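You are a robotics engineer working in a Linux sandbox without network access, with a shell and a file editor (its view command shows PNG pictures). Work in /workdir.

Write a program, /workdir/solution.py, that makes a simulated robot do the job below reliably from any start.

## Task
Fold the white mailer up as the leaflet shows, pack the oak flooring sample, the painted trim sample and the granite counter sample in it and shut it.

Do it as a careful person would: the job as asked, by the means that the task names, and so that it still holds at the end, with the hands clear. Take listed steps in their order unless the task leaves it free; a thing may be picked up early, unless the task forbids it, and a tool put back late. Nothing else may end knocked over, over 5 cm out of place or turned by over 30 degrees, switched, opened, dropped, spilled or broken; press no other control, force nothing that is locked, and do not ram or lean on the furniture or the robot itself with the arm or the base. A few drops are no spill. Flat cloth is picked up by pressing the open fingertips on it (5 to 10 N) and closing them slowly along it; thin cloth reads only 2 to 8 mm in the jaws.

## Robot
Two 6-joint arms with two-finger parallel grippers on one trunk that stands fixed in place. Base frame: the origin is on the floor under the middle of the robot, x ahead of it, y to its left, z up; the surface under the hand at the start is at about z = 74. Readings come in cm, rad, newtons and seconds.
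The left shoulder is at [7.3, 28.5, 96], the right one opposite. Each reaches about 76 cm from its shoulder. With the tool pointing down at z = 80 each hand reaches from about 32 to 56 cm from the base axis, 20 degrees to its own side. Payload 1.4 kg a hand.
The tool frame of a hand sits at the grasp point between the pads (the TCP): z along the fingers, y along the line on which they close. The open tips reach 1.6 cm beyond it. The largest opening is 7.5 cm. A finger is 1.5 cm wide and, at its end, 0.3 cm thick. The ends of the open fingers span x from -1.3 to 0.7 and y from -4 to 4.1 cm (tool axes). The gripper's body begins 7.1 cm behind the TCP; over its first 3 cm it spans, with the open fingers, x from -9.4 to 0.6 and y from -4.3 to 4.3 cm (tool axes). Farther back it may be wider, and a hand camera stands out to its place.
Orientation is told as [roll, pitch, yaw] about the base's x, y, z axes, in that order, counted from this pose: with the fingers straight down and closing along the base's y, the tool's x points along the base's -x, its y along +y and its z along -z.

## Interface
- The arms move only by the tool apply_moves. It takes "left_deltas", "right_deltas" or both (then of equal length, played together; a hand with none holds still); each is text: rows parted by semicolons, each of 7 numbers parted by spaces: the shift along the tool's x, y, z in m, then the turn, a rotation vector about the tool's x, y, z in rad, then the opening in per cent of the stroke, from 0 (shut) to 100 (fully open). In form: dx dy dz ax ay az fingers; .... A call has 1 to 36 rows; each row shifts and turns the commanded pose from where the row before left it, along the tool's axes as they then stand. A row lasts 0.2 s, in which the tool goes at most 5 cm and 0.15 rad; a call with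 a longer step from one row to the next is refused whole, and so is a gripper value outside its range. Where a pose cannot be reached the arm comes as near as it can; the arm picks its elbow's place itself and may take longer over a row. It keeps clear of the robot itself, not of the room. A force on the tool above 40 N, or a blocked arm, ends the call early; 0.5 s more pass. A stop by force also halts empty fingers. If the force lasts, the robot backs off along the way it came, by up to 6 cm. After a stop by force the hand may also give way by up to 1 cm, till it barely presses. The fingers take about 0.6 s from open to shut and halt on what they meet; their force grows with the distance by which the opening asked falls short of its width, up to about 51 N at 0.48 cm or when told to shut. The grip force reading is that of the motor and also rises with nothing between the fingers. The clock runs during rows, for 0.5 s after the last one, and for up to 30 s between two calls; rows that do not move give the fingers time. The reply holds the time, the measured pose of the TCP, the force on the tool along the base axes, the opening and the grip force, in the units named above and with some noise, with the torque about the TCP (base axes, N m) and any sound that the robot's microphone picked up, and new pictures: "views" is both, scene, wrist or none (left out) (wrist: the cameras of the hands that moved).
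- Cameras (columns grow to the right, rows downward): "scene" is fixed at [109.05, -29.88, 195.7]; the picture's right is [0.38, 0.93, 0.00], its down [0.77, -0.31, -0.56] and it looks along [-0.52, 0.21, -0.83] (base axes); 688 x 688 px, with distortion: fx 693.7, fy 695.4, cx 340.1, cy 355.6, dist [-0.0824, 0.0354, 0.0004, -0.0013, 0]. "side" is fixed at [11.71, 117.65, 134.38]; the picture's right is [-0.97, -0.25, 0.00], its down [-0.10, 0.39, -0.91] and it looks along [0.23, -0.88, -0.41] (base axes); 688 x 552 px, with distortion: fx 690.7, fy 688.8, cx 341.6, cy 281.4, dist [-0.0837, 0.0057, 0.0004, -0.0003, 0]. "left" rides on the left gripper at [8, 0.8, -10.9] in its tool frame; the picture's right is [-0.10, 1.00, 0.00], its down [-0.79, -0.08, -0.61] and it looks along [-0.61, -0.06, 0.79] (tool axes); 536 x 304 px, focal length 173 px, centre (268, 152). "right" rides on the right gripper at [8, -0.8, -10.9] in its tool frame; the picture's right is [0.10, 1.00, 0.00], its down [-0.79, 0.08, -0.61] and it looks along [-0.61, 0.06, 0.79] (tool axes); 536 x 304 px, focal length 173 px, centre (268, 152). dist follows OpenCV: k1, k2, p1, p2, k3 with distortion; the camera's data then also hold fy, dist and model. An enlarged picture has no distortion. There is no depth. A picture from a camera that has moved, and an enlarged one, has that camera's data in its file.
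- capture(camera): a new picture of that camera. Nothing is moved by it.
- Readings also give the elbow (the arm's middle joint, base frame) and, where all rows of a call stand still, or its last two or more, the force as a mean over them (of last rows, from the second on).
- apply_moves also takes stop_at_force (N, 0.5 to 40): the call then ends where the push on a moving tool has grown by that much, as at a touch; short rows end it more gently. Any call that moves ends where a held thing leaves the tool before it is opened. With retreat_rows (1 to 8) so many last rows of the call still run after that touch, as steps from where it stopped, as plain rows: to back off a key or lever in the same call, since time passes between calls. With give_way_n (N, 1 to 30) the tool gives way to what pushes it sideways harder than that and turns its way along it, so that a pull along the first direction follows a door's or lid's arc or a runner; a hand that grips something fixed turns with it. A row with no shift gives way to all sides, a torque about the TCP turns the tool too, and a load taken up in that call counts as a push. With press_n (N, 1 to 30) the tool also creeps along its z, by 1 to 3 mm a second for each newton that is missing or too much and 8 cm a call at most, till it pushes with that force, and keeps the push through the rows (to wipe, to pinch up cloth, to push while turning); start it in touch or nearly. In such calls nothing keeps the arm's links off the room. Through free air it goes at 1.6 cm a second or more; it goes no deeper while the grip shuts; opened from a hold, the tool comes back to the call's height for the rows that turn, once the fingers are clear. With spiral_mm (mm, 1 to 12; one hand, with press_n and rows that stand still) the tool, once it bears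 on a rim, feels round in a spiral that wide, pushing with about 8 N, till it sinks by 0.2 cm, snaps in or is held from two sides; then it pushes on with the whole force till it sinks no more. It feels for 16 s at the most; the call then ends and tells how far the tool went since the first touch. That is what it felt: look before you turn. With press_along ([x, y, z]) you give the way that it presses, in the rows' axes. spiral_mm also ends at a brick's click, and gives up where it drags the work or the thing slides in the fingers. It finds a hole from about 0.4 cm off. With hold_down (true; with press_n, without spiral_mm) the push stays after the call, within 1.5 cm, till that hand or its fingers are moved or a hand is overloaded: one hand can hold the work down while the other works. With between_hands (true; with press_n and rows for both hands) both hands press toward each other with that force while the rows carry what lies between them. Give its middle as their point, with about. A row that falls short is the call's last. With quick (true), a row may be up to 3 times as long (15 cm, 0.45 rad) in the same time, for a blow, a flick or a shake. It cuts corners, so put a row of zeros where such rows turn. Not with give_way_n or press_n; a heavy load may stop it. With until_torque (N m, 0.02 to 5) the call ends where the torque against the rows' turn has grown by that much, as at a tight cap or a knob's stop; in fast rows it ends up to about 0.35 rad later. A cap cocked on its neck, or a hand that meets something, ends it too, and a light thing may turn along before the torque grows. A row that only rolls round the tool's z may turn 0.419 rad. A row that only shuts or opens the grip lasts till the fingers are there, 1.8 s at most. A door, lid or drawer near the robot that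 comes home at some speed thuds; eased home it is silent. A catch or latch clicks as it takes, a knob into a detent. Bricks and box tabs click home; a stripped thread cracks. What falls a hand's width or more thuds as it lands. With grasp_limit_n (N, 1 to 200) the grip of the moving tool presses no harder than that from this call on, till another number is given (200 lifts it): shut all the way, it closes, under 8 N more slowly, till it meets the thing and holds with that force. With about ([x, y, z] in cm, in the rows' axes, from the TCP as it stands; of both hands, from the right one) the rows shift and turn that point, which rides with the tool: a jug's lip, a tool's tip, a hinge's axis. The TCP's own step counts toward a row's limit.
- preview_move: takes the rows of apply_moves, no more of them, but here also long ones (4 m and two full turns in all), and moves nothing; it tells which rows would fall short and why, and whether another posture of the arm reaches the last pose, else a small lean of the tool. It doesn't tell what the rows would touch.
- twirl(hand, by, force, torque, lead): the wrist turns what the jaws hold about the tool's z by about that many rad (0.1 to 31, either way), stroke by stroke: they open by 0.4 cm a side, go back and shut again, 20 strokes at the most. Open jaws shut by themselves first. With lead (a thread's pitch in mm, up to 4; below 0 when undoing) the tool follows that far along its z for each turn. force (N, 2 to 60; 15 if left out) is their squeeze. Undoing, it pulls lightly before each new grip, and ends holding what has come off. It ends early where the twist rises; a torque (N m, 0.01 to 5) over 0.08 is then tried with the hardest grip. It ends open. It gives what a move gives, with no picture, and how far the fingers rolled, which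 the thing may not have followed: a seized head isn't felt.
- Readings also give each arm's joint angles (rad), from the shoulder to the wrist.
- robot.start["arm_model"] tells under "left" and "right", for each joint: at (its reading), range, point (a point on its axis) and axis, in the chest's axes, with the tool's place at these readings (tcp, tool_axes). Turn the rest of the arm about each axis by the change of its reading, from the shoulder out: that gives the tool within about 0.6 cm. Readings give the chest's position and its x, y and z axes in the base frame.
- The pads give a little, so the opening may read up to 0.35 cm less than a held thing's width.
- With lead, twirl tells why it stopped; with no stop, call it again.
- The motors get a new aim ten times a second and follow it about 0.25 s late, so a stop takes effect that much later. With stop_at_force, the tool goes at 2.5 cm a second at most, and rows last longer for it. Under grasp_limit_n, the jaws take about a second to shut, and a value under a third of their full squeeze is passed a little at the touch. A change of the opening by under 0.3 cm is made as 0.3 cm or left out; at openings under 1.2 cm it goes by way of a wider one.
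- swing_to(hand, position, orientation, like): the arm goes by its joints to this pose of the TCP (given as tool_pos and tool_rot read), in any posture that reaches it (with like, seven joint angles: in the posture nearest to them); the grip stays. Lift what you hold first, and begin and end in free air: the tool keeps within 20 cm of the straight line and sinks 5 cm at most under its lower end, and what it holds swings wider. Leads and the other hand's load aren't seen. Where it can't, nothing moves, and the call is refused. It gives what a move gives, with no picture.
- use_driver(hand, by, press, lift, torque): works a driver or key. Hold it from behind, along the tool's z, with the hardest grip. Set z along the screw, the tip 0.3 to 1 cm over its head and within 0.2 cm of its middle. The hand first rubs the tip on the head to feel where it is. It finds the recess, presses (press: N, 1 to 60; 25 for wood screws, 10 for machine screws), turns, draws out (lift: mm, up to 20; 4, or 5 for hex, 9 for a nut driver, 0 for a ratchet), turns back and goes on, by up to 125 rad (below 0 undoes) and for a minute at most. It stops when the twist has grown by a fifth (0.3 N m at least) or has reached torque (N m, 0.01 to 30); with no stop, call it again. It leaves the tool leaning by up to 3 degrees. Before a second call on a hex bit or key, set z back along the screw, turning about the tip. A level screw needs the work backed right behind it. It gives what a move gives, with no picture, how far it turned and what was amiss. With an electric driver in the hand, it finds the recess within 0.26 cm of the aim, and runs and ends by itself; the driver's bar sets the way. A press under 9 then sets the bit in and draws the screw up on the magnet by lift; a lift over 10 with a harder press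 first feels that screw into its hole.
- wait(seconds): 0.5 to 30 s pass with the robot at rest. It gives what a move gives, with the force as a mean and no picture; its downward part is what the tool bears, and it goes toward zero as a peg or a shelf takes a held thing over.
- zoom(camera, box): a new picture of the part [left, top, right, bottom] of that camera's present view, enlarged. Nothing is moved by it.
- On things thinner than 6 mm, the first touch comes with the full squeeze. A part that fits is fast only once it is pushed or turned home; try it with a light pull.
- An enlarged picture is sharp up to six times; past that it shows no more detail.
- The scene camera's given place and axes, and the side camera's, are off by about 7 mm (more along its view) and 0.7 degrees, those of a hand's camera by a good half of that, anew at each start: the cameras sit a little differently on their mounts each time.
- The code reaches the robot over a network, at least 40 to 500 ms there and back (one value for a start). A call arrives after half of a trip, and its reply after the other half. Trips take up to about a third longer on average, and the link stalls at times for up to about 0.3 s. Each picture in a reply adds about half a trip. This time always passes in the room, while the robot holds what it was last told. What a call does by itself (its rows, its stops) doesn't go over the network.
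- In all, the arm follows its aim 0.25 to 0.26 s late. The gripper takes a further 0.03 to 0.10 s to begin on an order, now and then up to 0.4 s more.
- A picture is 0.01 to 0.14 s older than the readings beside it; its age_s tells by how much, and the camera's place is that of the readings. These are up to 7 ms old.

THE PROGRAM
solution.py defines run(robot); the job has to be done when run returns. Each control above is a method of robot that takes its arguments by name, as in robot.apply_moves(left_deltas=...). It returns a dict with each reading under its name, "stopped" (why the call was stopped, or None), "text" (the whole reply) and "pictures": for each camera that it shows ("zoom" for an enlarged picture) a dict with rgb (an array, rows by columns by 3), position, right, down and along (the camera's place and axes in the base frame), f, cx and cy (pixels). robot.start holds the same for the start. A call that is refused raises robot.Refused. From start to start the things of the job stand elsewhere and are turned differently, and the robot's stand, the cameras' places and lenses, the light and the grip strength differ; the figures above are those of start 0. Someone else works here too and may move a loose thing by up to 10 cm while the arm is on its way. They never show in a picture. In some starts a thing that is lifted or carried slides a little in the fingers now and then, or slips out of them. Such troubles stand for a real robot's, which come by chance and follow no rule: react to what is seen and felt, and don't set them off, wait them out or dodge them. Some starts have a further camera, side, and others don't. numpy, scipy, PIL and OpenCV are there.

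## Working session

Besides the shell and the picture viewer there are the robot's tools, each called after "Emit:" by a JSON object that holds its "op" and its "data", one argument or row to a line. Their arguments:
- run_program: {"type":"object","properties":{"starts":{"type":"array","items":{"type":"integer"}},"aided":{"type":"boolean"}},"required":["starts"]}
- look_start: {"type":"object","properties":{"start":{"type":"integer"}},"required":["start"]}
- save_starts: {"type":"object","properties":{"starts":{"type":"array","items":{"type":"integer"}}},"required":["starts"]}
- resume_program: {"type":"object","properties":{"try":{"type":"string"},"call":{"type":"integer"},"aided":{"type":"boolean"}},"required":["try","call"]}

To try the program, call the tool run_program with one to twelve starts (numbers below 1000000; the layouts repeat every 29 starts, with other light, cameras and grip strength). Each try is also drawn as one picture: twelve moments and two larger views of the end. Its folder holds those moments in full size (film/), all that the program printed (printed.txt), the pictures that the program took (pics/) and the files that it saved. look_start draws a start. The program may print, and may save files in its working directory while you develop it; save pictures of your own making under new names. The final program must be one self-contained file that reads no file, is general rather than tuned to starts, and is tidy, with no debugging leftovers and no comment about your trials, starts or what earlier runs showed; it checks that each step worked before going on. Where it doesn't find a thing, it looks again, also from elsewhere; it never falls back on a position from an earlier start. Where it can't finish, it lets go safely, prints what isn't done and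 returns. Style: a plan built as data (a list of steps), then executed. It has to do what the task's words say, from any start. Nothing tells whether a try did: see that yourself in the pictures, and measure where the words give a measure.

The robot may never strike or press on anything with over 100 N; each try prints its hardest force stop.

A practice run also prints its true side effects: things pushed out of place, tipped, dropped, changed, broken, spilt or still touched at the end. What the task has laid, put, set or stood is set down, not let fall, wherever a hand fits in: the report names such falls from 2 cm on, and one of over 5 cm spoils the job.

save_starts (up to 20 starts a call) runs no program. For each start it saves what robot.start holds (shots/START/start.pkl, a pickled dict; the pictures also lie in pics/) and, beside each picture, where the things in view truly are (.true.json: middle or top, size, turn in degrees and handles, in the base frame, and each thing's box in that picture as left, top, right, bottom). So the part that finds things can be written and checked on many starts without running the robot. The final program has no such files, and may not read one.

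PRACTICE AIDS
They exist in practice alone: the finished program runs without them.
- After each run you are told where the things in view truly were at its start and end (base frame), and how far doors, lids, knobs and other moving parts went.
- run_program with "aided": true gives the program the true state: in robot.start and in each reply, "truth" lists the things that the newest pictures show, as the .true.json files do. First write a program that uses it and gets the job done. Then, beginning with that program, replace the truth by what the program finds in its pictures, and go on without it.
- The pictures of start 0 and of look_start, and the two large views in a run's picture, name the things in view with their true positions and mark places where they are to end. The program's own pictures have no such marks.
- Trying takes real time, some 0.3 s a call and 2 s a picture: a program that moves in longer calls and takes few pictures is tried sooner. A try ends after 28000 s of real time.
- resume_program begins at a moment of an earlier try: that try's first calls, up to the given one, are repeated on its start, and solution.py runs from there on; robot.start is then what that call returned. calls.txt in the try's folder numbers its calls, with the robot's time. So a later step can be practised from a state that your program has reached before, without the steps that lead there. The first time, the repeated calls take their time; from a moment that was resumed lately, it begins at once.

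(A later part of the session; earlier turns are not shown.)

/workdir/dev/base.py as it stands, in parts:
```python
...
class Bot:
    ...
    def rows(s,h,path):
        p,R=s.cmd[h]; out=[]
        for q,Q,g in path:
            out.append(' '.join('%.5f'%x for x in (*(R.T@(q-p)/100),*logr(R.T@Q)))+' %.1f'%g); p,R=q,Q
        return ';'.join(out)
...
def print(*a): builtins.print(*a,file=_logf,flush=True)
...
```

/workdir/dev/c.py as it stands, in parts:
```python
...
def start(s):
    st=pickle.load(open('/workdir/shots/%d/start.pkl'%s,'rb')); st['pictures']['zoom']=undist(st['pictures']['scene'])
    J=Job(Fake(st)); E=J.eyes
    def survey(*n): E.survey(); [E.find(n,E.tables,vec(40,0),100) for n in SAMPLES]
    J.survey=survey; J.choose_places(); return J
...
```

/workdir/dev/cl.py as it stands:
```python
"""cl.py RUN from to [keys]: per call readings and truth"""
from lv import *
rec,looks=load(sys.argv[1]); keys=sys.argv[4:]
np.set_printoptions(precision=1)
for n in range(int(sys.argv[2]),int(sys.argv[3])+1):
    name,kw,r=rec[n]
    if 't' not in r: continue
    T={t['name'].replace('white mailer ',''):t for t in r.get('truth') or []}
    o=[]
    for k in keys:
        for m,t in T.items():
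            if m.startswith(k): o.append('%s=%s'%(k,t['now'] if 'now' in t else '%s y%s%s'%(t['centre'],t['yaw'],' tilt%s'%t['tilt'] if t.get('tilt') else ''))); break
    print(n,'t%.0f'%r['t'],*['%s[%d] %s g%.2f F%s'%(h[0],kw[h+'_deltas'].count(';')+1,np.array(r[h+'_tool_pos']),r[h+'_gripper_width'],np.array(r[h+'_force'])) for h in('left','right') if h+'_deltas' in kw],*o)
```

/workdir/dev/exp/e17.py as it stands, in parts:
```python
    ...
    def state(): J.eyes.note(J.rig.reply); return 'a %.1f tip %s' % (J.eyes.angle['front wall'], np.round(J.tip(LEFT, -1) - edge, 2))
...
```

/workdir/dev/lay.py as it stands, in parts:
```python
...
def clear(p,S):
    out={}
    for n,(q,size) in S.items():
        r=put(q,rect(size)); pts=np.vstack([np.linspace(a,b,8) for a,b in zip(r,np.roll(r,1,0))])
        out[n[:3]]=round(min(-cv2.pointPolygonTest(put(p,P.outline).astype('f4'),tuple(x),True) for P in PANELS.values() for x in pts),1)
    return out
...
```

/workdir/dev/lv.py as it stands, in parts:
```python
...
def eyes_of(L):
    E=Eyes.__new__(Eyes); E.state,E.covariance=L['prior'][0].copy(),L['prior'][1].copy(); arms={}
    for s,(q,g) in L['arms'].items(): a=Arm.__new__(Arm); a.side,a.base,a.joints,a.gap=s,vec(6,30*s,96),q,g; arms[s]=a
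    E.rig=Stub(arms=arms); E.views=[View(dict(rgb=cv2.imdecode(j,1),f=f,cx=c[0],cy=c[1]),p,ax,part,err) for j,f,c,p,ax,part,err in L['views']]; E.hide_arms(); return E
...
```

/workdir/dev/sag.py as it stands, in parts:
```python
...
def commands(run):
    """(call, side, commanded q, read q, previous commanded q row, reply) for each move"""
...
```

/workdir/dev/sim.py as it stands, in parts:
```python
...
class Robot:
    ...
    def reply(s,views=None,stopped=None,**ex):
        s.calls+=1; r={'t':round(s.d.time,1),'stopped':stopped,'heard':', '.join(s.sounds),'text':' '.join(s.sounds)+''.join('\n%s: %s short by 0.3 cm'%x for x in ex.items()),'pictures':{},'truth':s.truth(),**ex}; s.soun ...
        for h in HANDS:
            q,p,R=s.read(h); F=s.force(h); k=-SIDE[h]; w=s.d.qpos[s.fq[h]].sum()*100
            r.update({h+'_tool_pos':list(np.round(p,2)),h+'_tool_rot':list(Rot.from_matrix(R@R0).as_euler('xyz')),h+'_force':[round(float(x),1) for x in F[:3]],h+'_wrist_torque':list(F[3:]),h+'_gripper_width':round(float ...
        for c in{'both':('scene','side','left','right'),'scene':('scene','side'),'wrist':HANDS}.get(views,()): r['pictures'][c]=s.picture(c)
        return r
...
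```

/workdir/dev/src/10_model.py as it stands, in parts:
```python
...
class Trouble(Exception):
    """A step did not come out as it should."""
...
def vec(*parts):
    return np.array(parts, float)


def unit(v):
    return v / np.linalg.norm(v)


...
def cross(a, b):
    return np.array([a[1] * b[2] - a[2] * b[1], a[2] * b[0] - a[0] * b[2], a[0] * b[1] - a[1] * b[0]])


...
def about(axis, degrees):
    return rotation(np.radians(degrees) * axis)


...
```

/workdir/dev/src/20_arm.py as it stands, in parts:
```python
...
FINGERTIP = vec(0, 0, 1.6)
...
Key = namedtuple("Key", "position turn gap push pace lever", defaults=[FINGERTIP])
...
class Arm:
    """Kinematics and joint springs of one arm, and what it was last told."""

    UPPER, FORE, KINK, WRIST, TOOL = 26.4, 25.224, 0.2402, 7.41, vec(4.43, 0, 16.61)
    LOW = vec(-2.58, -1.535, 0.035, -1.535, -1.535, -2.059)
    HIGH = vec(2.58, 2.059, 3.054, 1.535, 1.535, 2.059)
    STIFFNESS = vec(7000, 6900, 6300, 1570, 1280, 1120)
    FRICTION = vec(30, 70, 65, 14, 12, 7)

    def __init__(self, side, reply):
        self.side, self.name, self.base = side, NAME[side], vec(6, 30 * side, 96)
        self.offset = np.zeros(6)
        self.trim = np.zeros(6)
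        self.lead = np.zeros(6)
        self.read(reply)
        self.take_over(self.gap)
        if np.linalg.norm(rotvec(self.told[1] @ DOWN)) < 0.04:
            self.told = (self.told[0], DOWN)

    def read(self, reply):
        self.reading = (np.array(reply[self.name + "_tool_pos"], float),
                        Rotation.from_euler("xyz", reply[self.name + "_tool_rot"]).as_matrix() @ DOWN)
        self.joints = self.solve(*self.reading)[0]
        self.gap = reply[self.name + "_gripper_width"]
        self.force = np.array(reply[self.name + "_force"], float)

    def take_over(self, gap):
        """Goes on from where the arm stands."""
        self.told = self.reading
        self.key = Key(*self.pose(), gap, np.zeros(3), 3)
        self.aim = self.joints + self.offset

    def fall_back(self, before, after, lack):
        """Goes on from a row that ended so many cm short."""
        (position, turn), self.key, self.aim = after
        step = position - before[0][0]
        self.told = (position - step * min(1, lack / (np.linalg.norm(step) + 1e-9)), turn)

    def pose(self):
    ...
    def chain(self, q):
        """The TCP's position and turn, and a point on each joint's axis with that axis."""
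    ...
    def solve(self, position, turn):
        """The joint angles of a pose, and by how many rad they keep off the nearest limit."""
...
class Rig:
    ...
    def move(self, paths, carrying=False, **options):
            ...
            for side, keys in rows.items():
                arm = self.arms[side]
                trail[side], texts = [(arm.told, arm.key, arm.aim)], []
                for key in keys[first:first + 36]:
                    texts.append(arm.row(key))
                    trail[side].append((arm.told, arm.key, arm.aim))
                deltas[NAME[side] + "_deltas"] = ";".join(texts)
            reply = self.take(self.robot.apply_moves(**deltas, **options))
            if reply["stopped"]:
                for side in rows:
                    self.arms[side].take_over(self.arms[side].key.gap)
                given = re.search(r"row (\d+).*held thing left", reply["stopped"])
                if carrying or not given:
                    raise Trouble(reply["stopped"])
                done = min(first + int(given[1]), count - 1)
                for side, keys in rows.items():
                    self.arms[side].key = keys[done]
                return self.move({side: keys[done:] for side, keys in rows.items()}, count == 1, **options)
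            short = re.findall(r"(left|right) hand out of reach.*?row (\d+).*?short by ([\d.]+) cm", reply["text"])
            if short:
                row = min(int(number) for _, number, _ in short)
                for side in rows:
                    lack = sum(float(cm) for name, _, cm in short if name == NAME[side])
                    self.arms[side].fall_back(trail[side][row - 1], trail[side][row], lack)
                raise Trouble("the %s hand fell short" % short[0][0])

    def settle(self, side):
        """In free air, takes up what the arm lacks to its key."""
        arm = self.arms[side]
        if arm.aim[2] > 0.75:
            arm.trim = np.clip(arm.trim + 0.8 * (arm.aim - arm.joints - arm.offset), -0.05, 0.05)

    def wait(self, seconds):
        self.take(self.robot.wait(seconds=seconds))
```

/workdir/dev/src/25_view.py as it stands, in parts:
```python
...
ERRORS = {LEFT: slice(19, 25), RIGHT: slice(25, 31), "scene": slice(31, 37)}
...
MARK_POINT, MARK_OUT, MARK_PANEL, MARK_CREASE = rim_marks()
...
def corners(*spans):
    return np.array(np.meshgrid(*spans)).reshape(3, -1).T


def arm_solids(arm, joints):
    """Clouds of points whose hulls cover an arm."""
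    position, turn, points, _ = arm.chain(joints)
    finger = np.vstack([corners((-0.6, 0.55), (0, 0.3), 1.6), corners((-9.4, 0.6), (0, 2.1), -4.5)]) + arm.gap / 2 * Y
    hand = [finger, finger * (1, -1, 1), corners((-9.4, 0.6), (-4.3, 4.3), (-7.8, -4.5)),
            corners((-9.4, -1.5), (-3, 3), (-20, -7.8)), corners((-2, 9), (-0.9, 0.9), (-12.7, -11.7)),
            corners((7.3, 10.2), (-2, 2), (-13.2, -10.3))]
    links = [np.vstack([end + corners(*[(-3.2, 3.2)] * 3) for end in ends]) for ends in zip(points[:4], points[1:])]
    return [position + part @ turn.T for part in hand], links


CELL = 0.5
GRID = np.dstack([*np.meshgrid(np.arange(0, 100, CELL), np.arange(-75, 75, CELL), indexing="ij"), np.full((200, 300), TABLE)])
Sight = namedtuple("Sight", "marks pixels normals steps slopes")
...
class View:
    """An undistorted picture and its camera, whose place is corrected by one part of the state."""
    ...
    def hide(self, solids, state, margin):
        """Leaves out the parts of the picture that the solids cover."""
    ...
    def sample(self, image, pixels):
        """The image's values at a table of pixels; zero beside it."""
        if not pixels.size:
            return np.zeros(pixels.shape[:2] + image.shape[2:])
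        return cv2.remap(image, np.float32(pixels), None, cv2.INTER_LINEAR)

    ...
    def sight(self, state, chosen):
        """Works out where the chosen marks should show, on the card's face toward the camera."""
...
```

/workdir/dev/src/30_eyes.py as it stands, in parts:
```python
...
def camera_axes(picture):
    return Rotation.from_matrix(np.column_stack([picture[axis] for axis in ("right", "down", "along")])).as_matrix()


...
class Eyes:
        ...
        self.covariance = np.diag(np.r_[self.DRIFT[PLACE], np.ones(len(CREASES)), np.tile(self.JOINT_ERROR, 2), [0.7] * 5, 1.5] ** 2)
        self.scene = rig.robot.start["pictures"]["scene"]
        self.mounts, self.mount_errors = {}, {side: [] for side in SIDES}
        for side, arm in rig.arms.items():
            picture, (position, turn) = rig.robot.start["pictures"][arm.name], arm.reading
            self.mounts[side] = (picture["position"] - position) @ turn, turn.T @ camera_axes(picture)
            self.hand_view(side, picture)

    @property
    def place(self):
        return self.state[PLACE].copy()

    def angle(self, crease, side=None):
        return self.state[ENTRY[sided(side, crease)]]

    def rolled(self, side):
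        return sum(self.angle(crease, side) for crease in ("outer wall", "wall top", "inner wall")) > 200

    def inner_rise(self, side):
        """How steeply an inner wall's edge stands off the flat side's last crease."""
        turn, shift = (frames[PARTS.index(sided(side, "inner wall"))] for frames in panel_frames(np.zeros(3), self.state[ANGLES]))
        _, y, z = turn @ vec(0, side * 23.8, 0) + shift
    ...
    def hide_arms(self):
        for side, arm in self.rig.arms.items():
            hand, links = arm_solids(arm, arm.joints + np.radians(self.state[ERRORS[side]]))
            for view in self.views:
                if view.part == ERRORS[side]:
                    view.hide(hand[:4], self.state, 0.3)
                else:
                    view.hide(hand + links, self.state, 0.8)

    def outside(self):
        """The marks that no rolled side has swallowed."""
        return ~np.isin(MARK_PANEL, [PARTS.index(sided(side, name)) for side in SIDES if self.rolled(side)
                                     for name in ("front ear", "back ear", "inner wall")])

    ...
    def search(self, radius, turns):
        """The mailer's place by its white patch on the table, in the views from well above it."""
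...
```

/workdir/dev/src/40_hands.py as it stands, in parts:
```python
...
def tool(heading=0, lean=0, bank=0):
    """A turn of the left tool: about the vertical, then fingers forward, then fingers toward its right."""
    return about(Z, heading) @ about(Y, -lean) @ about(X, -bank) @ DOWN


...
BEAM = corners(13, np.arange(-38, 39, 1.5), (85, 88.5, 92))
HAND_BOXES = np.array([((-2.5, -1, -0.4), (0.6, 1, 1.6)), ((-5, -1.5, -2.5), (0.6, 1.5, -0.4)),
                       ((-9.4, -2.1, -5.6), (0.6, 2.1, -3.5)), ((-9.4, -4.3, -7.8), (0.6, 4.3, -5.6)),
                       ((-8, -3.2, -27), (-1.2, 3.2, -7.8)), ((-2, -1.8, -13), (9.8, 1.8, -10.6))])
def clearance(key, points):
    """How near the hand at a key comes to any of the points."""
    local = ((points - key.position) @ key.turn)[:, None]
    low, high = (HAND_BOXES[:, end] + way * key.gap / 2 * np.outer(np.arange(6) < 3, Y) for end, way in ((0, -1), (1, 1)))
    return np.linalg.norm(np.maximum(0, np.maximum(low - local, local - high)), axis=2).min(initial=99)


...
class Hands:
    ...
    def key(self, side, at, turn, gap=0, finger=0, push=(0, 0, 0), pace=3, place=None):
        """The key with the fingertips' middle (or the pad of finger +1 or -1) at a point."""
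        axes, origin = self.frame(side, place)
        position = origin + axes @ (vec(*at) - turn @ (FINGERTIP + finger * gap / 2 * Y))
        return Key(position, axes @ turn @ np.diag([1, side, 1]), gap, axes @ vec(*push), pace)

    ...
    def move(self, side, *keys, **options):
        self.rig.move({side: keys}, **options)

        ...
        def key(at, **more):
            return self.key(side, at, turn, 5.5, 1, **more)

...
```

View /workdir/pics/m.png

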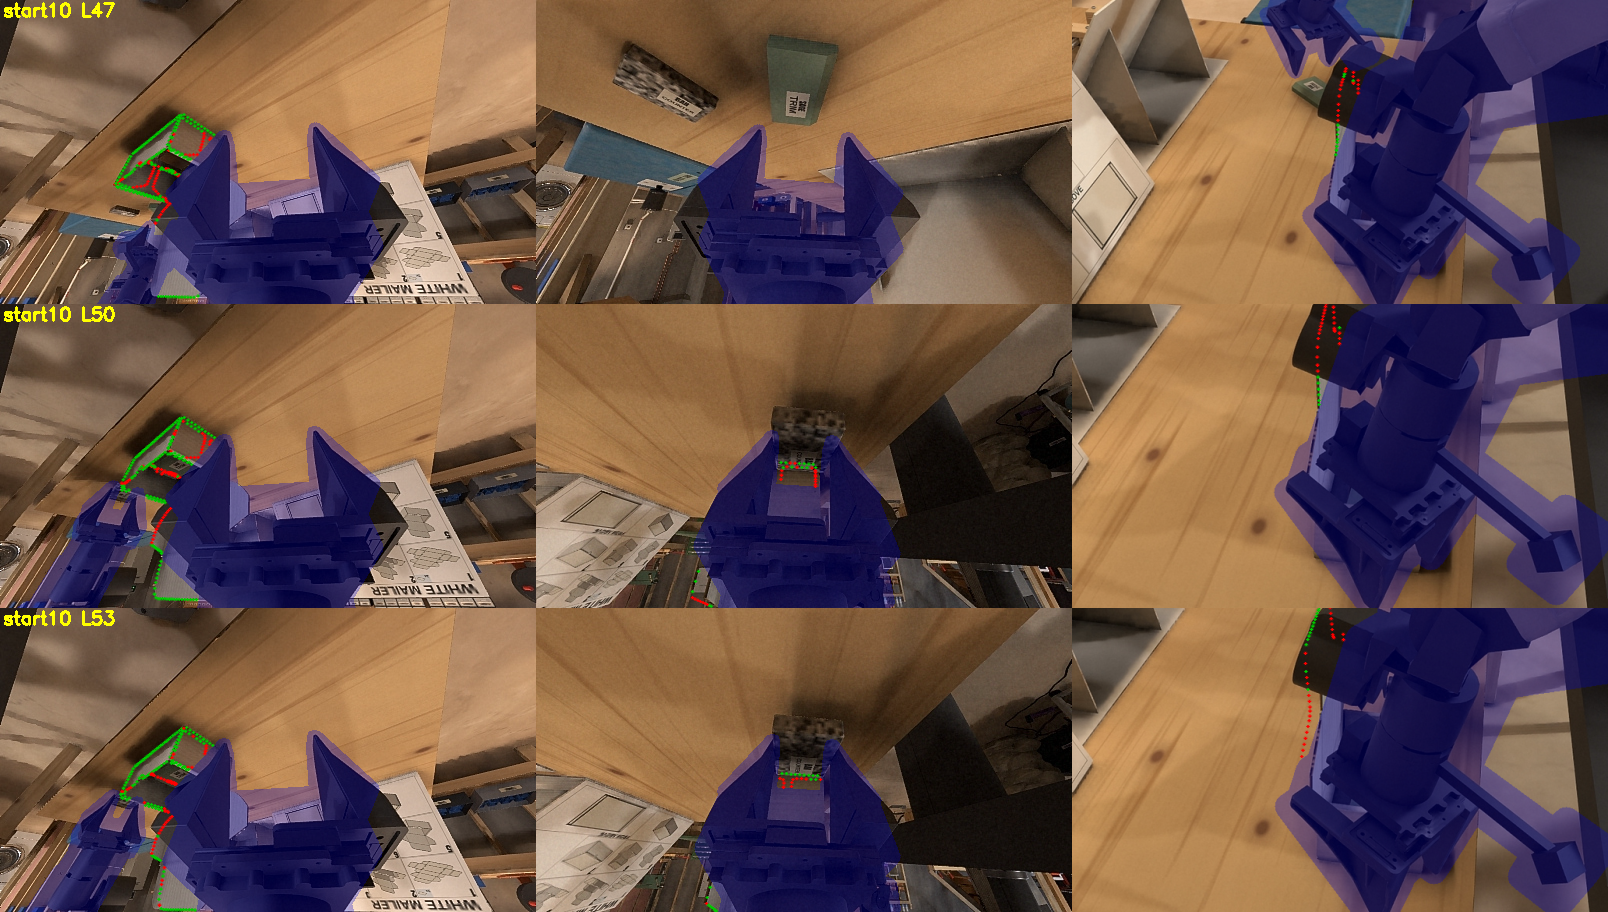

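```bash
cd /workdir/dev; python3 - <<'E'
import re
p='src/25_view.py'; s=open(p).read()
old=s[s.index("def arm_solids"):s.index("CELL = 0.5")]
new='''def arm_solids(arm, joints):
    """Clouds of points whose hulls cover an arm: those that its own camera sees, and the others."""
    position, turn, points, axes = arm.chain(joints)
    finger = np.vstack([corners((-0.6, 0.55), (0, 0.3), 1.6), corners((-9.4, 0.6), (0, 2.1), -4.5)]) + arm.gap / 2 * Y
    hand = [finger, finger * (1, -1, 1), corners((-9.4, 0.6), (-4.3, 4.3), (-7.8, -4.5)), corners((-9.4, -1.5), (-3, 3), (-20, -7.8))]
    load = [corners((-5.5, 5.5), (-2.8, 2.8), (-2.5, 5))] * arm.loaded
    mast = [corners((-2, 9), (-0.9, 0.9), (-12.7, -11.7)), corners((7.3, 10.2), (-2, 2), (-13.2, -10.3))]
    joints = [*points[:5], points[4] - 4.5 * axes[4]]
    links = [np.vstack([end + corners(*[(-3.2, 3.2)] * 3) for end in ends]) for ends in zip(joints, joints[1:])]
    return [position + part @ turn.T for part in hand + load], [position + part @ turn.T for part in mast] + links


'''
s=s.replace(old,new); open(p,'w').write(s)
p='src/30_eyes.py'; s=open(p).read()
s=s.replace('''            hand, links = arm_solids(arm, arm.joints + np.radians(self.state[ERRORS[side]]))
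            for view in self.views:
                if view.part == ERRORS[side]:
                    view.hide(hand[:4], self.state, 0.3)
                else:
                    view.hide(hand + links, self.state, 0.8)''','''            hand, rest = arm_solids(arm, arm.joints + np.radians(self.state[ERRORS[side]]))
            for view in self.views:
                if view.part == ERRORS[side]:
                    view.hide(hand, self.state, 0.3)
                else:
                    view.hide(hand + rest, self.state, 0.8)''')
open(p,'w').write(s)
p='src/20_arm.py'; s=open(p).read()
s=s.replace("    FRICTION = vec(30, 70, 65, 14, 12, 7)","    FRICTION = vec(22, 50, 46, 10, 9, 5)")
s=s.replace('''        self.lead = np.zeros(6)
        self.read(reply)''','''        self.lead = np.zeros(6)
        self.adrift = self.slack = False
        self.read(reply)''')
s=s.replace('''    def take_over(self, gap):''','''    @property
    def loaded(self):
        """Whether the jaws are shut on something as wide as a sample."""
        return bool(self.key.gap < 1 and self.gap > 4)

    def take_over(self, gap):''')
s=s.replace('''        self.told = (position - step * min(1, lack / (np.linalg.norm(step) + 1e-9)), turn)
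''','''        self.told, self.adrift = (position - step * min(1, lack / (np.linalg.norm(step) + 1e-9)), turn), True
''')
s=s.replace("self.adrift = self.slack = False","self.adrift = False")
old=s[s.index('            if reply["stopped"]:'):s.index('            short = re.findall')]
new='''            if reply["stopped"]:
                for side, arm in self.arms.items():
                    arm.told, arm.adrift = arm.reading, True
                    if side in rows:
                        arm.take_over(arm.key.gap)
                given = re.search(r"row (\\d+).*held thing left", reply["stopped"])
                if carrying or not given:
                    raise Trouble(reply["stopped"])
                done = min(first + int(given[1]), count - 1)
                rest = {side: [arm.key] for side, arm in self.arms.items() if arm.key.push.any()}
                for side, keys in rows.items():
                    self.arms[side].key, rest[side] = keys[done], keys[done:]
                return self.move(rest, count == 1, **options)
'''
s=s.replace(old,new)
old=s[s.index('    def settle(self, side):'):s.index('    def wait(self')]
new='''    def settle(self, side):
        """In free air, takes up what the arm lacks to its key. After a stop, it is the last order that is in doubt."""
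        arm = self.arms[side]
        if arm.adrift:
            arm.told, arm.adrift = arm.chain(arm.joints + arm.trim + arm.lead)[:2], False
        elif arm.aim[2] > 0.75:
            arm.trim = np.clip(arm.trim + 0.4 * (arm.aim - arm.joints - arm.offset), -0.05, 0.05)

'''
s=s.replace(old,new); open(p,'w').write(s)
E
sed -i 's/a.side,a.base,a.joints,a.gap=s,vec(6,30\*s,96),q,g;/a.side,a.base,a.joints,a.gap=s,vec(6,30*s,96),q,g; a.key=Key(0,0,0 if 4.8<g<5.5 else g,0,0);/' lv.py
cat > rest.py <<'E'
from lv import *
exec(open('src/40_hands.py').read())
rec,looks=load('038_start10'); L=looks[50]; E=eyes_of(L); st=L['state'].copy(); st[19:]=0; st[:3]=38,0,0
cams=[]
for s in range(31):
    P=pickle.load(open('/workdir/shots/%d/start.pkl'%s,'rb'))['pictures']['scene']; cams.append((np.array(P['position']),camera_axes(P)))
blank=np.zeros((304,536,3),np.uint8); big=np.zeros((500,500,3),np.uint8)
chosen=E.outside()&~MARK_CREASE
def seen(v): return len(v.sight(st,chosen).marks)
def scene(c):
    p=c[0]; z=unit(vec(40,0,82)-p); x=unit(cross(z,Z)); return View(dict(rgb=big,f=900,cx=250,cy=250),p,np.column_stack([x,cross(z,x),z]),ERRORS['scene'],np.eye(6))
SV=[scene(c) for c in cams]; full=[seen(v) for v in SV]
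a=E.rig.arms[1]; a.gap=7.5; a.key=Key(0,0,7.5,0,0)
for at,h,l in [((-4,25,13),-30,15),((-4,27,18),0,10),((-4,25,13),0,10),((-6,25,10),0,0),((-8,25,8),0,0),((-4,36,10),0,10),((-4,40,12),-20,10),((0,40,8),-20,10),((6,36,8),0,20),((-12,24,20),0,0),((-14,28,16),-10,0),((-10,14,26),0,0),((-8,22,24),0,5),((-6,44,14),0,10),((-14,40,10),-20,0),((-16,36,14),-20,0)]:
    turn=tool(h,l); pos=vec(38,0,74)+at-turn@FINGERTIP; q,m=a.solve(pos,turn); hand,rest=arm_solids(a,q); sh=[]
    for v,f in zip(SV,full): v.clear[:]=1; v.hide(hand+rest,st,.8); sh.append(seen(v)/f)
    ax=np.array([[-0.10,1,0],[-0.79,-0.08,-0.61],[-0.61,-0.06,0.79]]).T
    v=View(dict(rgb=blank,f=173,cx=268,cy=152),pos+turn@vec(8,.8,-10.9),turn@ax,ERRORS[1],np.eye(6)); v.hide(hand,st,.3)
    print(at,h,l,'margin %.2f beam %.1f'%(m,clearance(Key(pos,turn,7.5,0,0),BEAM)),'hand sees',seen(v),'scene',np.percentile(sh,(0,10,25,50,75)))
print(np.median(full))
E
python3 rest.py
```

```text
(-4, 25, 13) -30 15 margin 0.84 beam 10.1 hand sees 104 scene [0.   0.07 0.15 0.23 0.57]
(-4, 27, 18) 0 10 margin 0.55 beam 13.8 hand sees 163 scene [0.   0.01 0.16 0.24 0.56]
(-4, 25, 13) 0 10 margin 0.75 beam 10.7 hand sees 109 scene [0.   0.11 0.15 0.2  0.51]
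(-6, 25, 10) 0 0 margin 0.70 beam 10.1 hand sees 82 scene [0.07 0.1  0.14 0.18 0.56]
(-8, 25, 8) 0 0 margin 0.80 beam 7.5 hand sees 78 scene [0.1  0.12 0.17 0.27 0.64]
(-4, 36, 10) 0 10 margin 0.87 beam 9.5 hand sees 64 scene [0.15 0.21 0.27 0.4  0.97]
(-4, 40, 12) -20 10 margin 0.75 beam 11.0 hand sees 148 scene [0.12 0.19 0.29 0.41 0.99]
(0, 40, 8) -20 10 margin 0.87 beam 13.8 hand sees 96 scene [0.16 0.25 0.29 0.4  0.98]
(6, 36, 8) 0 20 margin 1.08 beam 16.8 hand sees 9 scene [0.15 0.19 0.3  0.46 0.94]
(-12, 24, 20) 0 0 margin 0.31 beam 12.6 hand sees 121 scene [0.02 0.18 0.27 0.41 0.68]
(-14, 28, 16) -10 0 margin 0.47 beam 9.5 hand sees 102 scene [0.03 0.06 0.18 0.59 0.75]
(-10, 14, 26) 0 0 margin 0.06 beam 16.5 hand sees 131 scene [0.32 0.6  0.7  0.81 1.  ]
(-8, 22, 24) 0 5 margin 0.23 beam 17.4 hand sees 128 scene [0.   0.24 0.35 0.51 0.62]
(-6, 44, 14) 0 10 margin 0.69 beam 10.3 hand sees 59 scene [0.11 0.23 0.28 0.49 1.  ]
(-14, 40, 10) -20 0 margin 0.71 beam 5.4 hand sees 86 scene [0.12 0.27 0.36 0.66 1.  ]
(-16, 36, 14) -20 0 margin 0.54 beam 6.5 hand sees 90 scene [0.02 0.2  0.32 0.67 0.98]
165.0
```

```bash
cd /workdir/dev; cat >> rest.py <<'E'
import itertools
SV=SV[3:31:2]; full=full[3:31:2]; res=[]
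for X_,y,z,h,l in itertools.product((-12,-8,-4),(22,28,34,40),(13,17,21),(-25,-10,5),(0,10)):
    turn=tool(h,l); pos=vec(38,0,74)+(X_,y,z)-turn@FINGERTIP; q,m=a.solve(pos,turn)
    if m<.25: continue
    hand,rest=arm_solids(a,q)
    v=View(dict(rgb=blank,f=173,cx=268,cy=152),pos+turn@vec(8,.8,-10.9),turn@ax,ERRORS[1],np.eye(6)); v.hide(hand,st,.3); n=seen(v)
    if n<140: continue
    sh=[]
    for v,f in zip(SV,full): v.clear[:]=1; v.hide(hand+rest,st,.8); sh.append(seen(v)/f)
    res.append((n+165*np.percentile(sh,35),(X_,y,z),h,l,round(m,2),n,np.percentile(sh,(0,25,50))))
print()
for r in sorted(res,key=lambda r:-r[0])[:14]: print(*r[1:])
E
python3 rest.py | tail -15
```

```text
(-12, 40, 17) -10 10 0.55 163 [0.14 0.31 0.43]
(-12, 40, 13) -10 10 0.72 149 [0.3  0.37 0.56]
(-4, 22, 21) 5 10 0.42 161 [0.07 0.27 0.45]
(-12, 28, 17) 5 10 0.56 153 [0.12 0.36 0.5 ]
(-4, 40, 21) -10 10 0.41 175 [0.   0.24 0.27]
(-12, 28, 21) 5 10 0.39 150 [0.09 0.33 0.49]
(-12, 34, 21) 5 10 0.4 170 [0.08 0.19 0.38]
(-4, 34, 17) -10 10 0.58 169 [0.05 0.2  0.26]
(-8, 40, 21) -10 10 0.41 172 [0.   0.09 0.3 ]
(-8, 40, 21) -10 0 0.27 172 [0.   0.15 0.24]
(-4, 28, 21) 5 0 0.25 154 [0.   0.27 0.34]
(-8, 40, 17) -10 10 0.57 171 [0.02 0.17 0.4 ]
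(-8, 40, 13) -10 10 0.73 145 [0.11 0.3  0.43]
(-8, 22, 21) 5 10 0.42 140 [0.24 0.34 0.42]
```

```bash
cd /workdir/dev; sed -n 1,48p ../runs/038_start11/log.txt | cut -c1-190; python3 cl.py 038_start11 8 90 oak painted granite | cut -c1-250 | awk 'NR<=60' | grep -E "\[(2[0-9]|3[0-9])\]" | head -30
```

```text
== find the mailer and the samples call 0 t0
  L0 c4 t3 survey<choose_places q0.84 [ 42.5  -3.5 -11.7] d [ 0.1 -0.1 -0.7]
  L1 c8 t8 survey<choose_places q0.83 [ 42.4  -3.6 -11.8] d [-0.  -0.2 -0.8]
     find oak f [ 58.   36.5 152.5] d [ 0.4 -0.5 -3.5]
     find paint [ 72.3 -24.2 114.5] d [-0.3 -0.  -2.5]
     find grani [ 46.  -35.4 110. ] d [-0.4  0.2  2. ]
     work [37.5  0.   0. ] bench [38.5  0.   0. ]
== make room for the folding call 8 t8
  L2 c12 t12 find_sample<approach q0.88 [ 42.6  -3.6 -11.8] d [ 0.2 -0.2 -0.8]
     find paint [ 72.4 -24.1 116. ] d [-0.2  0.1 -1. ]
  L3 c17 t22 find_sample<drag q0.90 [ 42.6  -3.7 -11.9] d [ 0.2 -0.3 -0.9]
     find paint NONE d [-18.7  -6.8  -1. ]
  L4 c21 t27 survey<find_sample q0.83 [ 42.6  -3.9 -11.9] d [ 0.2 -0.5 -0.9]
  L5 c25 t30 survey<find_sample q0.82 [ 42.5  -3.8 -12. ] d [ 0.1 -0.4 -1. ]
     find paint [ 72.3 -24.6 114.4] d [-0.4 -0.4 -2.6]
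  L6 c29 t34 find_sample<approach q0.87 [ 42.5  -3.8 -12. ] d [ 0.1 -0.4 -1. ]
     find paint [ 72.2 -24.4 115.4] d [-0.5 -0.2 -1.6]
  L7 c34 t44 find_sample<drag q0.90 [ 42.6  -3.9 -11.9] d [ 0.2 -0.5 -0.9]
     find paint NONE d [-18.7  -6.8  -1.6]
  L8 c38 t48 survey<find_sample q0.85 [ 42.6  -4.1 -11.9] d [ 0.2 -0.7 -0.9]
  L9 c42 t51 survey<find_sample q0.82 [ 42.5  -4.  -12. ] d [ 0.1 -0.6 -1. ]
     find paint [ 72.3 -24.9 115. ] d [-0.4 -0.7 -2. ]
  L10 c46 t56 find_sample<approach q0.88 [ 42.5  -3.9 -12. ] d [ 0.1 -0.5 -1. ]
     find paint [ 72.3 -24.6 115.4] d [-0.4 -0.4 -1.6]
  L11 c51 t65 find_sample<drag q0.89 [ 42.5  -4.  -12. ] d [ 0.1 -0.6 -1. ]
     find paint NONE d [-18.7  -6.8  -1.6]
  L12 c55 t70 survey<find_sample q0.84 [ 42.6  -4.1 -12. ] d [ 0.2 -0.7 -1. ]
  L13 c59 t73 survey<find_sample q0.83 [ 42.5  -4.  -12. ] d [ 0.1 -0.6 -1. ]
     find paint [ 72.3 -24.9 114.5] d [-0.4 -0.7 -2.5]
  L14 c63 t77 find_sample<approach q0.88 [ 42.5  -3.9 -12. ] d [ 0.1 -0.5 -1. ]
     find paint [ 72.2 -24.6 115. ] d [-0.5 -0.4 -2. ]
     call 64 stops so far: 1, the hardest at 40 N|stopped in row 14 (right hand): the force on the tool passed its limit at 40 N (the readings are from after the stop); the commanded pose is
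  TROUBLE stopped in row 14 (right hand): the force on the tool passed its limit at 40 N (the readings are from after the stop); the commanded pose is now the measured one @ make_room>shift>
     call 65 stops so far: 1, the hardest at 40 N
  L15 c68 t84 back_off q0.88 [ 42.5  -4.  -12. ] d [ 0.1 -0.6 -1. ]
== make room for the folding attempt 1 call 68 t84
     call 69 stops so far: 1, the hardest at 40 N
  L16 c72 t86 find_sample<approach q0.87 [ 42.5  -3.9 -12. ] d [ 0.1 -0.5 -1. ]
     find paint [ 65.6 -26.5 111.2] d [-0.4 -0.2 -3.8]
     call 73 stops so far: 1, the hardest at 40 N
  L17 c76 t88 find_sample<approach q0.88 [ 42.6  -4.  -12. ] d [ 0.2 -0.6 -1. ]
     find paint [ 65.8 -27.  110. ] d [-0.2 -0.7 -5. ]
     call 77 stops so far: 1, the hardest at 40 N
  L18 c80 t96 find_sample<drag q0.89 [ 42.6  -4.  -12. ] d [ 0.2 -0.6 -1. ]
     find paint [ 54.  -30.8 107.5] d [ 0.  -0.6 -3.5]
== lay out the blank call 80 t96
     call 81 stops so far: 1, the hardest at 40 N
  L19 c84 t100 reach<slide_blank q0.90 [ 42.5  -4.1 -12. ] d [ 0.1 -0.7 -1. ]
13 t21 r[36] [ 51.9 -31.2  80.4] g0.00 F[-1.3 -0.8  0.5] oak=[57.6, 37.0, 74.8] y-24.0 painted=[72.7, -24.2, 74.8] y117.0 granite=[46.4, -35.6, 74.8] y-72.0
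30 t43 r[36] [ 52.2 -30.9  80.6] g0.00 F[-0.5  0.4 -4.4] oak=[57.6, 37.0, 74.8] y-24.0 painted=[72.7, -24.2, 74.8] y117.0 granite=[46.4, -35.6, 74.8] y-72.0
47 t64 r[36] [ 52.2 -30.6  80.7] g0.00 F[ 0.6  0.2 -4.2] oak=[57.6, 37.0, 74.8] y-24.0 painted=[72.7, -24.2, 74.8] y117.0 granite=[46.4, -35.6, 74.8] y-72.0
64 t81 r[36] [ 69.5 -25.9  76.8] g0.99 F[-1.4 -0.2  0.6] oak=[57.6, 37.0, 74.8] y-24.0 painted=[73.0, -24.0, 74.8] y116.0 granite=[46.4, -35.6, 74.8] y-72.0
77 t96 r[32] [ 53.6 -30.6  84.4] g7.50 F[-0.7 -0.5 -0.8] oak=[57.6, 37.0, 74.8] y-24.0 painted=[54.0, -30.2, 74.8] y111.0 granite=[46.4, -35.6, 74.8] y-72.0
```

```bash
cd /workdir/dev; python3 - <<'E'
from vlib import *
exec(open('src/40_hands.py').read())
a=Arm.__new__(Arm); a.side,a.base=1,vec(6,30,96)
for lean,roll in((48,0),(48,80),(48,-80),(52,80),(52,-80),(55,-80),(55,-90),(52,-100),(48,-110)):
    turn=tool(0,lean)@about(Z,roll); o=[]
    for r in(44,52,60,64,67,69):
        pos=vec(6+r,30,76)-turn@FINGERTIP; q,m=a.solve(pos,turn); o.append('%.2f/%.2f'%(m,q[2]))
    C=np.vstack([corners(*zip(*b)) for b in HAND_BOXES[2:]])
    print(lean,roll,*o,'lowest body above tip %.1f'%((C-FINGERTIP)@turn.T)[:,2].min())
E
```

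```text
48 0 0.72/2.33 1.11/1.95 0.97/1.49 0.57/1.19 0.27/0.89 0.07/0.57 lowest body above tip 0.9
48 80 0.63/2.42 0.74/2.05 0.72/1.62 0.72/1.36 0.49/1.12 0.29/0.92 lowest body above tip 1.6
48 -80 0.63/2.42 0.74/2.05 0.72/1.62 0.72/1.36 0.49/1.12 0.29/0.92 lowest body above tip 1.6
52 80 0.59/2.46 0.73/2.11 0.72/1.69 0.72/1.44 0.60/1.22 0.40/1.04 lowest body above tip 1.0
52 -80 0.59/2.46 0.73/2.11 0.72/1.69 0.72/1.44 0.60/1.22 0.40/1.04 lowest body above tip 1.0
55 -80 0.53/2.49 0.73/2.14 0.72/1.73 0.71/1.49 0.67/1.27 0.48/1.11 lowest body above tip 0.6
55 -90 0.49/2.50 0.56/2.15 0.54/1.75 0.54/1.51 0.54/1.30 0.51/1.14 lowest body above tip 0.6
52 -100 0.41/2.49 0.39/2.14 0.37/1.74 0.37/1.49 0.37/1.28 0.36/1.11 lowest body above tip -0.2
48 -110 0.23/2.48 0.21/2.12 0.20/1.71 0.20/1.46 0.19/1.24 0.19/1.07 lowest body above tip -0.6
```

```bash
cd /workdir/dev; python3 cl.py 038_start11 9 14 painted | cut -c1-200;  python3 cl.py 038_start11 60 78 painted | cut -c1-200; python3 - <<'E'
from lv import *
rec,looks=load('038_start11'); print(rec[64][2]['text'][:900])
a=Arm(-1,rec[0][2])
from sag import commands
for n,s,Q,q,r,a,tag in commands('038_start11'):
    if n in(13,77) and s==-1:
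        for x in Q: p,R=a.chain(x)[:2]; print(n,p+R@FINGERTIP,'lean %.0f'%np.degrees(np.arccos(-R[2,2])),end=' | ')
        print()
E
grep -n "drag" ../runs/038_start14/log.txt | head; ls ../runs/038_start11/ ../runs/038_start11/film
```

```text
9 t12 r[14] [ 71.3 -25.8  83.9] g7.50 F[-2.8 -0.2 -0.2] painted=[72.6, -24.2, 74.8] y117.0
13 t21 r[36] [ 51.9 -31.2  80.4] g0.00 F[-1.3 -0.8  0.5] painted=[72.7, -24.2, 74.8] y117.0
14 t22 r[3] [ 52.1 -31.2  83.5] g7.47 F[ 0.2 -0.9 -4. ] painted=[72.7, -24.2, 74.8] y117.0
60 t77 r[14] [ 71.1 -25.3  84.2] g7.47 F[-2.6  0.   0.1] painted=[72.7, -24.2, 74.8] y117.0
64 t81 r[36] [ 69.5 -25.9  76.8] g0.99 F[-1.4 -0.2  0.6] painted=[73.0, -24.0, 74.8] y116.0
65 t84 r[7] [ 64.5 -26.5  83.1] g3.50 F[ 5.1  0.4 -2.4] painted=[73.0, -24.0, 74.8] y116.0
69 t86 r[4] [ 69.9 -24.7  83. ] g7.47 F[-3.8  0.3  1.1] painted=[66.0, -26.3, 74.8] y115.0
73 t88 r[4] [ 64.7 -25.9  83.6] g7.47 F[ 2.6 -0.1 -1. ] painted=[66.0, -26.3, 74.8] y115.0
77 t96 r[32] [ 53.6 -30.6  84.4] g7.50 F[-0.7 -0.5 -0.8] painted=[54.0, -30.2, 74.8] y111.0
t: 81.4
left_tool_pos: [29.74, 14.83, 99.54]
left_tool_rot: [0.003, 0.056, 0.037]
left_force: [0.2, -0.8, 0.1]
left_wrist_torque: [-0.01, -0.04, -0.03]
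left_gripper_width: 7.5
left_gripper_force: 0.0
left_joint angles: [0.476, 0.227, 0.0, 1.522, 1.443, 1.546, 0.513]
left_elbow: [13.1, 26.29, 121.7]
right_tool_pos: [69.47, -25.91, 76.78]
right_tool_rot: [0.066, -0.881, 0.01]
right_force: [-1.4, -0.2, 0.6]
right_wrist_torque: [-0.01, -0.08, -0.03]
right_gripper_width: 0.99
right_gripper_force: 0.1
right_joint angles: [0.054, 1.117, 0.0, 1.196, -0.052, 1.538, 0.028]
right_elbow: [31.71, -28.59, 107.6]
right joints allow a turn about the tool's z of: [1.92, -2.094]
chest position: [0.01, -0.01, 95.99]
chest axes: [[1.0, 0.0, 0.0], [0.0, 1.0, 0.0], [0.0, 0.0, 1.0]]
stops so far: 1, the hardest at 40 N
stopped in row 14 (right hand): the force on the tool passed its limit at 40 N (the readings
13 [ 72.41 -25.36  82.64] lean 49 | 13 [ 71.67 -24.31  80.54] lean 48 | 13 [ 71.54 -24.27  78.8 ] lean 48 | 13 [ 71.58 -24.23  77.31] lean 48 | 13 [ 71.57 -24.23  76.75] lean 48 | 13 [ 71.57 -24.23  76.18] lean 48 | 13 [ 71.57 -24.23  75.62] lean 48 | 13 [ 68.7  -24.44  71.41] lean 40 | 13 [ 65.46 -24.68  67.48] lean 33 | 13 [ 64.9  -24.72  66.79] lean 33 | 13 [ 64.9  -24.72  66.79] lean 33 | 13 [ 63.76 -25.45  66.36] lean 31 | 13 [ 63.36 -25.62  66.84] lean 31 | 13 [ 62.39 -25.92  67.06] lean 31 | 13 [ 61.72 -26.12  67.2 ] lean 32 | 13 [ 61.05 -26.33  67.35] lean 32 | 13 [ 60.21 -26.59  67.53] lean 32 | 13 [ 59.37 -26.85  67.71] lean 32 | 13 [ 58.34 -27.17  67.92] lean 32 | 13 [ 57.33 -27.48  68.14] lean 32 | 13 [ 56.54 -27.73  68.3 ] lean 32 | 13 [ 55.75 -27.98  68.46] lean 32 | 13 [ 54.96 -28.22  68.62] lean 32 | 13 [ 54.05 -28.51  68.81] lean 32 | 13 [ 53.15 -28.79  68.98] lean 33 | 13 [ 52.25 -29.07  69.16] lean 33 | 13 [ 51.24 -29.39  69.35] lean 33 | 13 [ 50.23 -29.7   69.54] lean 33 | 13 [ 49.23 -30.01  69.73] lean 33 | 13 [ 48.38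 -30.28  69.88] lean 33 | 13 [ 47.55 -30.54  70.03] lean 33 | 13 [ 46.71 -30.79  70.17] lean 33 | 13 [ 45.88 -31.05  70.32] lean 34 | 13 [ 49.71 -30.95  73.32] lean 41 | 13 [ 53.23 -30.81  76.8 ] lean 49 | 13 [ 53.23 -30.81  76.8 ] lean 49 | 13 [ 53.18 -30.81  79.74] lean 48 | 
77 [ 66.51 -26.03  83.79] lean 46 | 77 [ 66.75 -26.54  81.28] lean 46 | 77 [ 66.79 -26.71  79.8 ] lean 46 | 77 [ 66.83 -26.88  78.33] lean 46 | 77 [ 66.83 -26.88  77.77] lean 46 | 77 [ 66.83 -26.88  77.21] lean 46 | 77 [ 66.82 -26.88  76.65] lean 46 | 77 [ 63.93 -26.99  72.77] lean 39 | 77 [ 60.73 -27.1   69.24] lean 33 | 77 [ 60.73 -27.1   69.24] lean 33 | 77 [ 60.73 -27.1   69.24] lean 33 | 77 [ 59.32 -27.69  68.45] lean 30 | 77 [ 59.28 -27.79  69.13] lean 31 | 77 [ 58.68 -27.96  69.24] lean 31 | 77 [ 57.84 -28.2   69.41] lean 31 | 77 [ 56.76 -28.51  69.61] lean 31 | 77 [ 56.11 -28.69  69.74] lean 31 | 77 [ 55.46 -28.88  69.86] lean 31 | 77 [ 54.69 -29.1   70.  ] lean 31 | 77 [ 53.93 -29.32  70.14] lean 31 | 77 [ 53.05 -29.57  70.3 ] lean 31 | 77 [ 52.18 -29.82  70.45] lean 32 | 77 [ 51.2  -30.11  70.63] lean 32 | 77 [ 50.22 -30.39  70.8 ] lean 32 | 77 [ 49.12 -30.7   70.98] lean 32 | 77 [ 48.04 -31.01  71.16] lean 32 | 77 [ 51.75 -30.9   74.24] lean 40 | 77 [ 55.15 -30.76  77.77] lean 47 | 77 [ 55.15 -30.76  77.77] lean 47 | 77 [ 55.3  -30.77  80.92] lean 47 | 77 [ 55.48 -30.77  82.09] lean 47 | 77 [ 55.46 -30.77  83.07] lean 47 | 77 [ 55.43 -30.77  84.06] lean 47 | 
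../runs/038_start11/:
calls.txt
film
film.png
log.txt
pics
printed.txt
rec.pkl
solution.py
states.pkl

../runs/038_start11/film:
00_0s.png
01_27s.png
02_56s.png
03_84s.png
04_119s.png
05_159s.png
06_187s.png
07_233s.png
08_298s.png
09_381s.png
10_474s.png
11_563s.png
```

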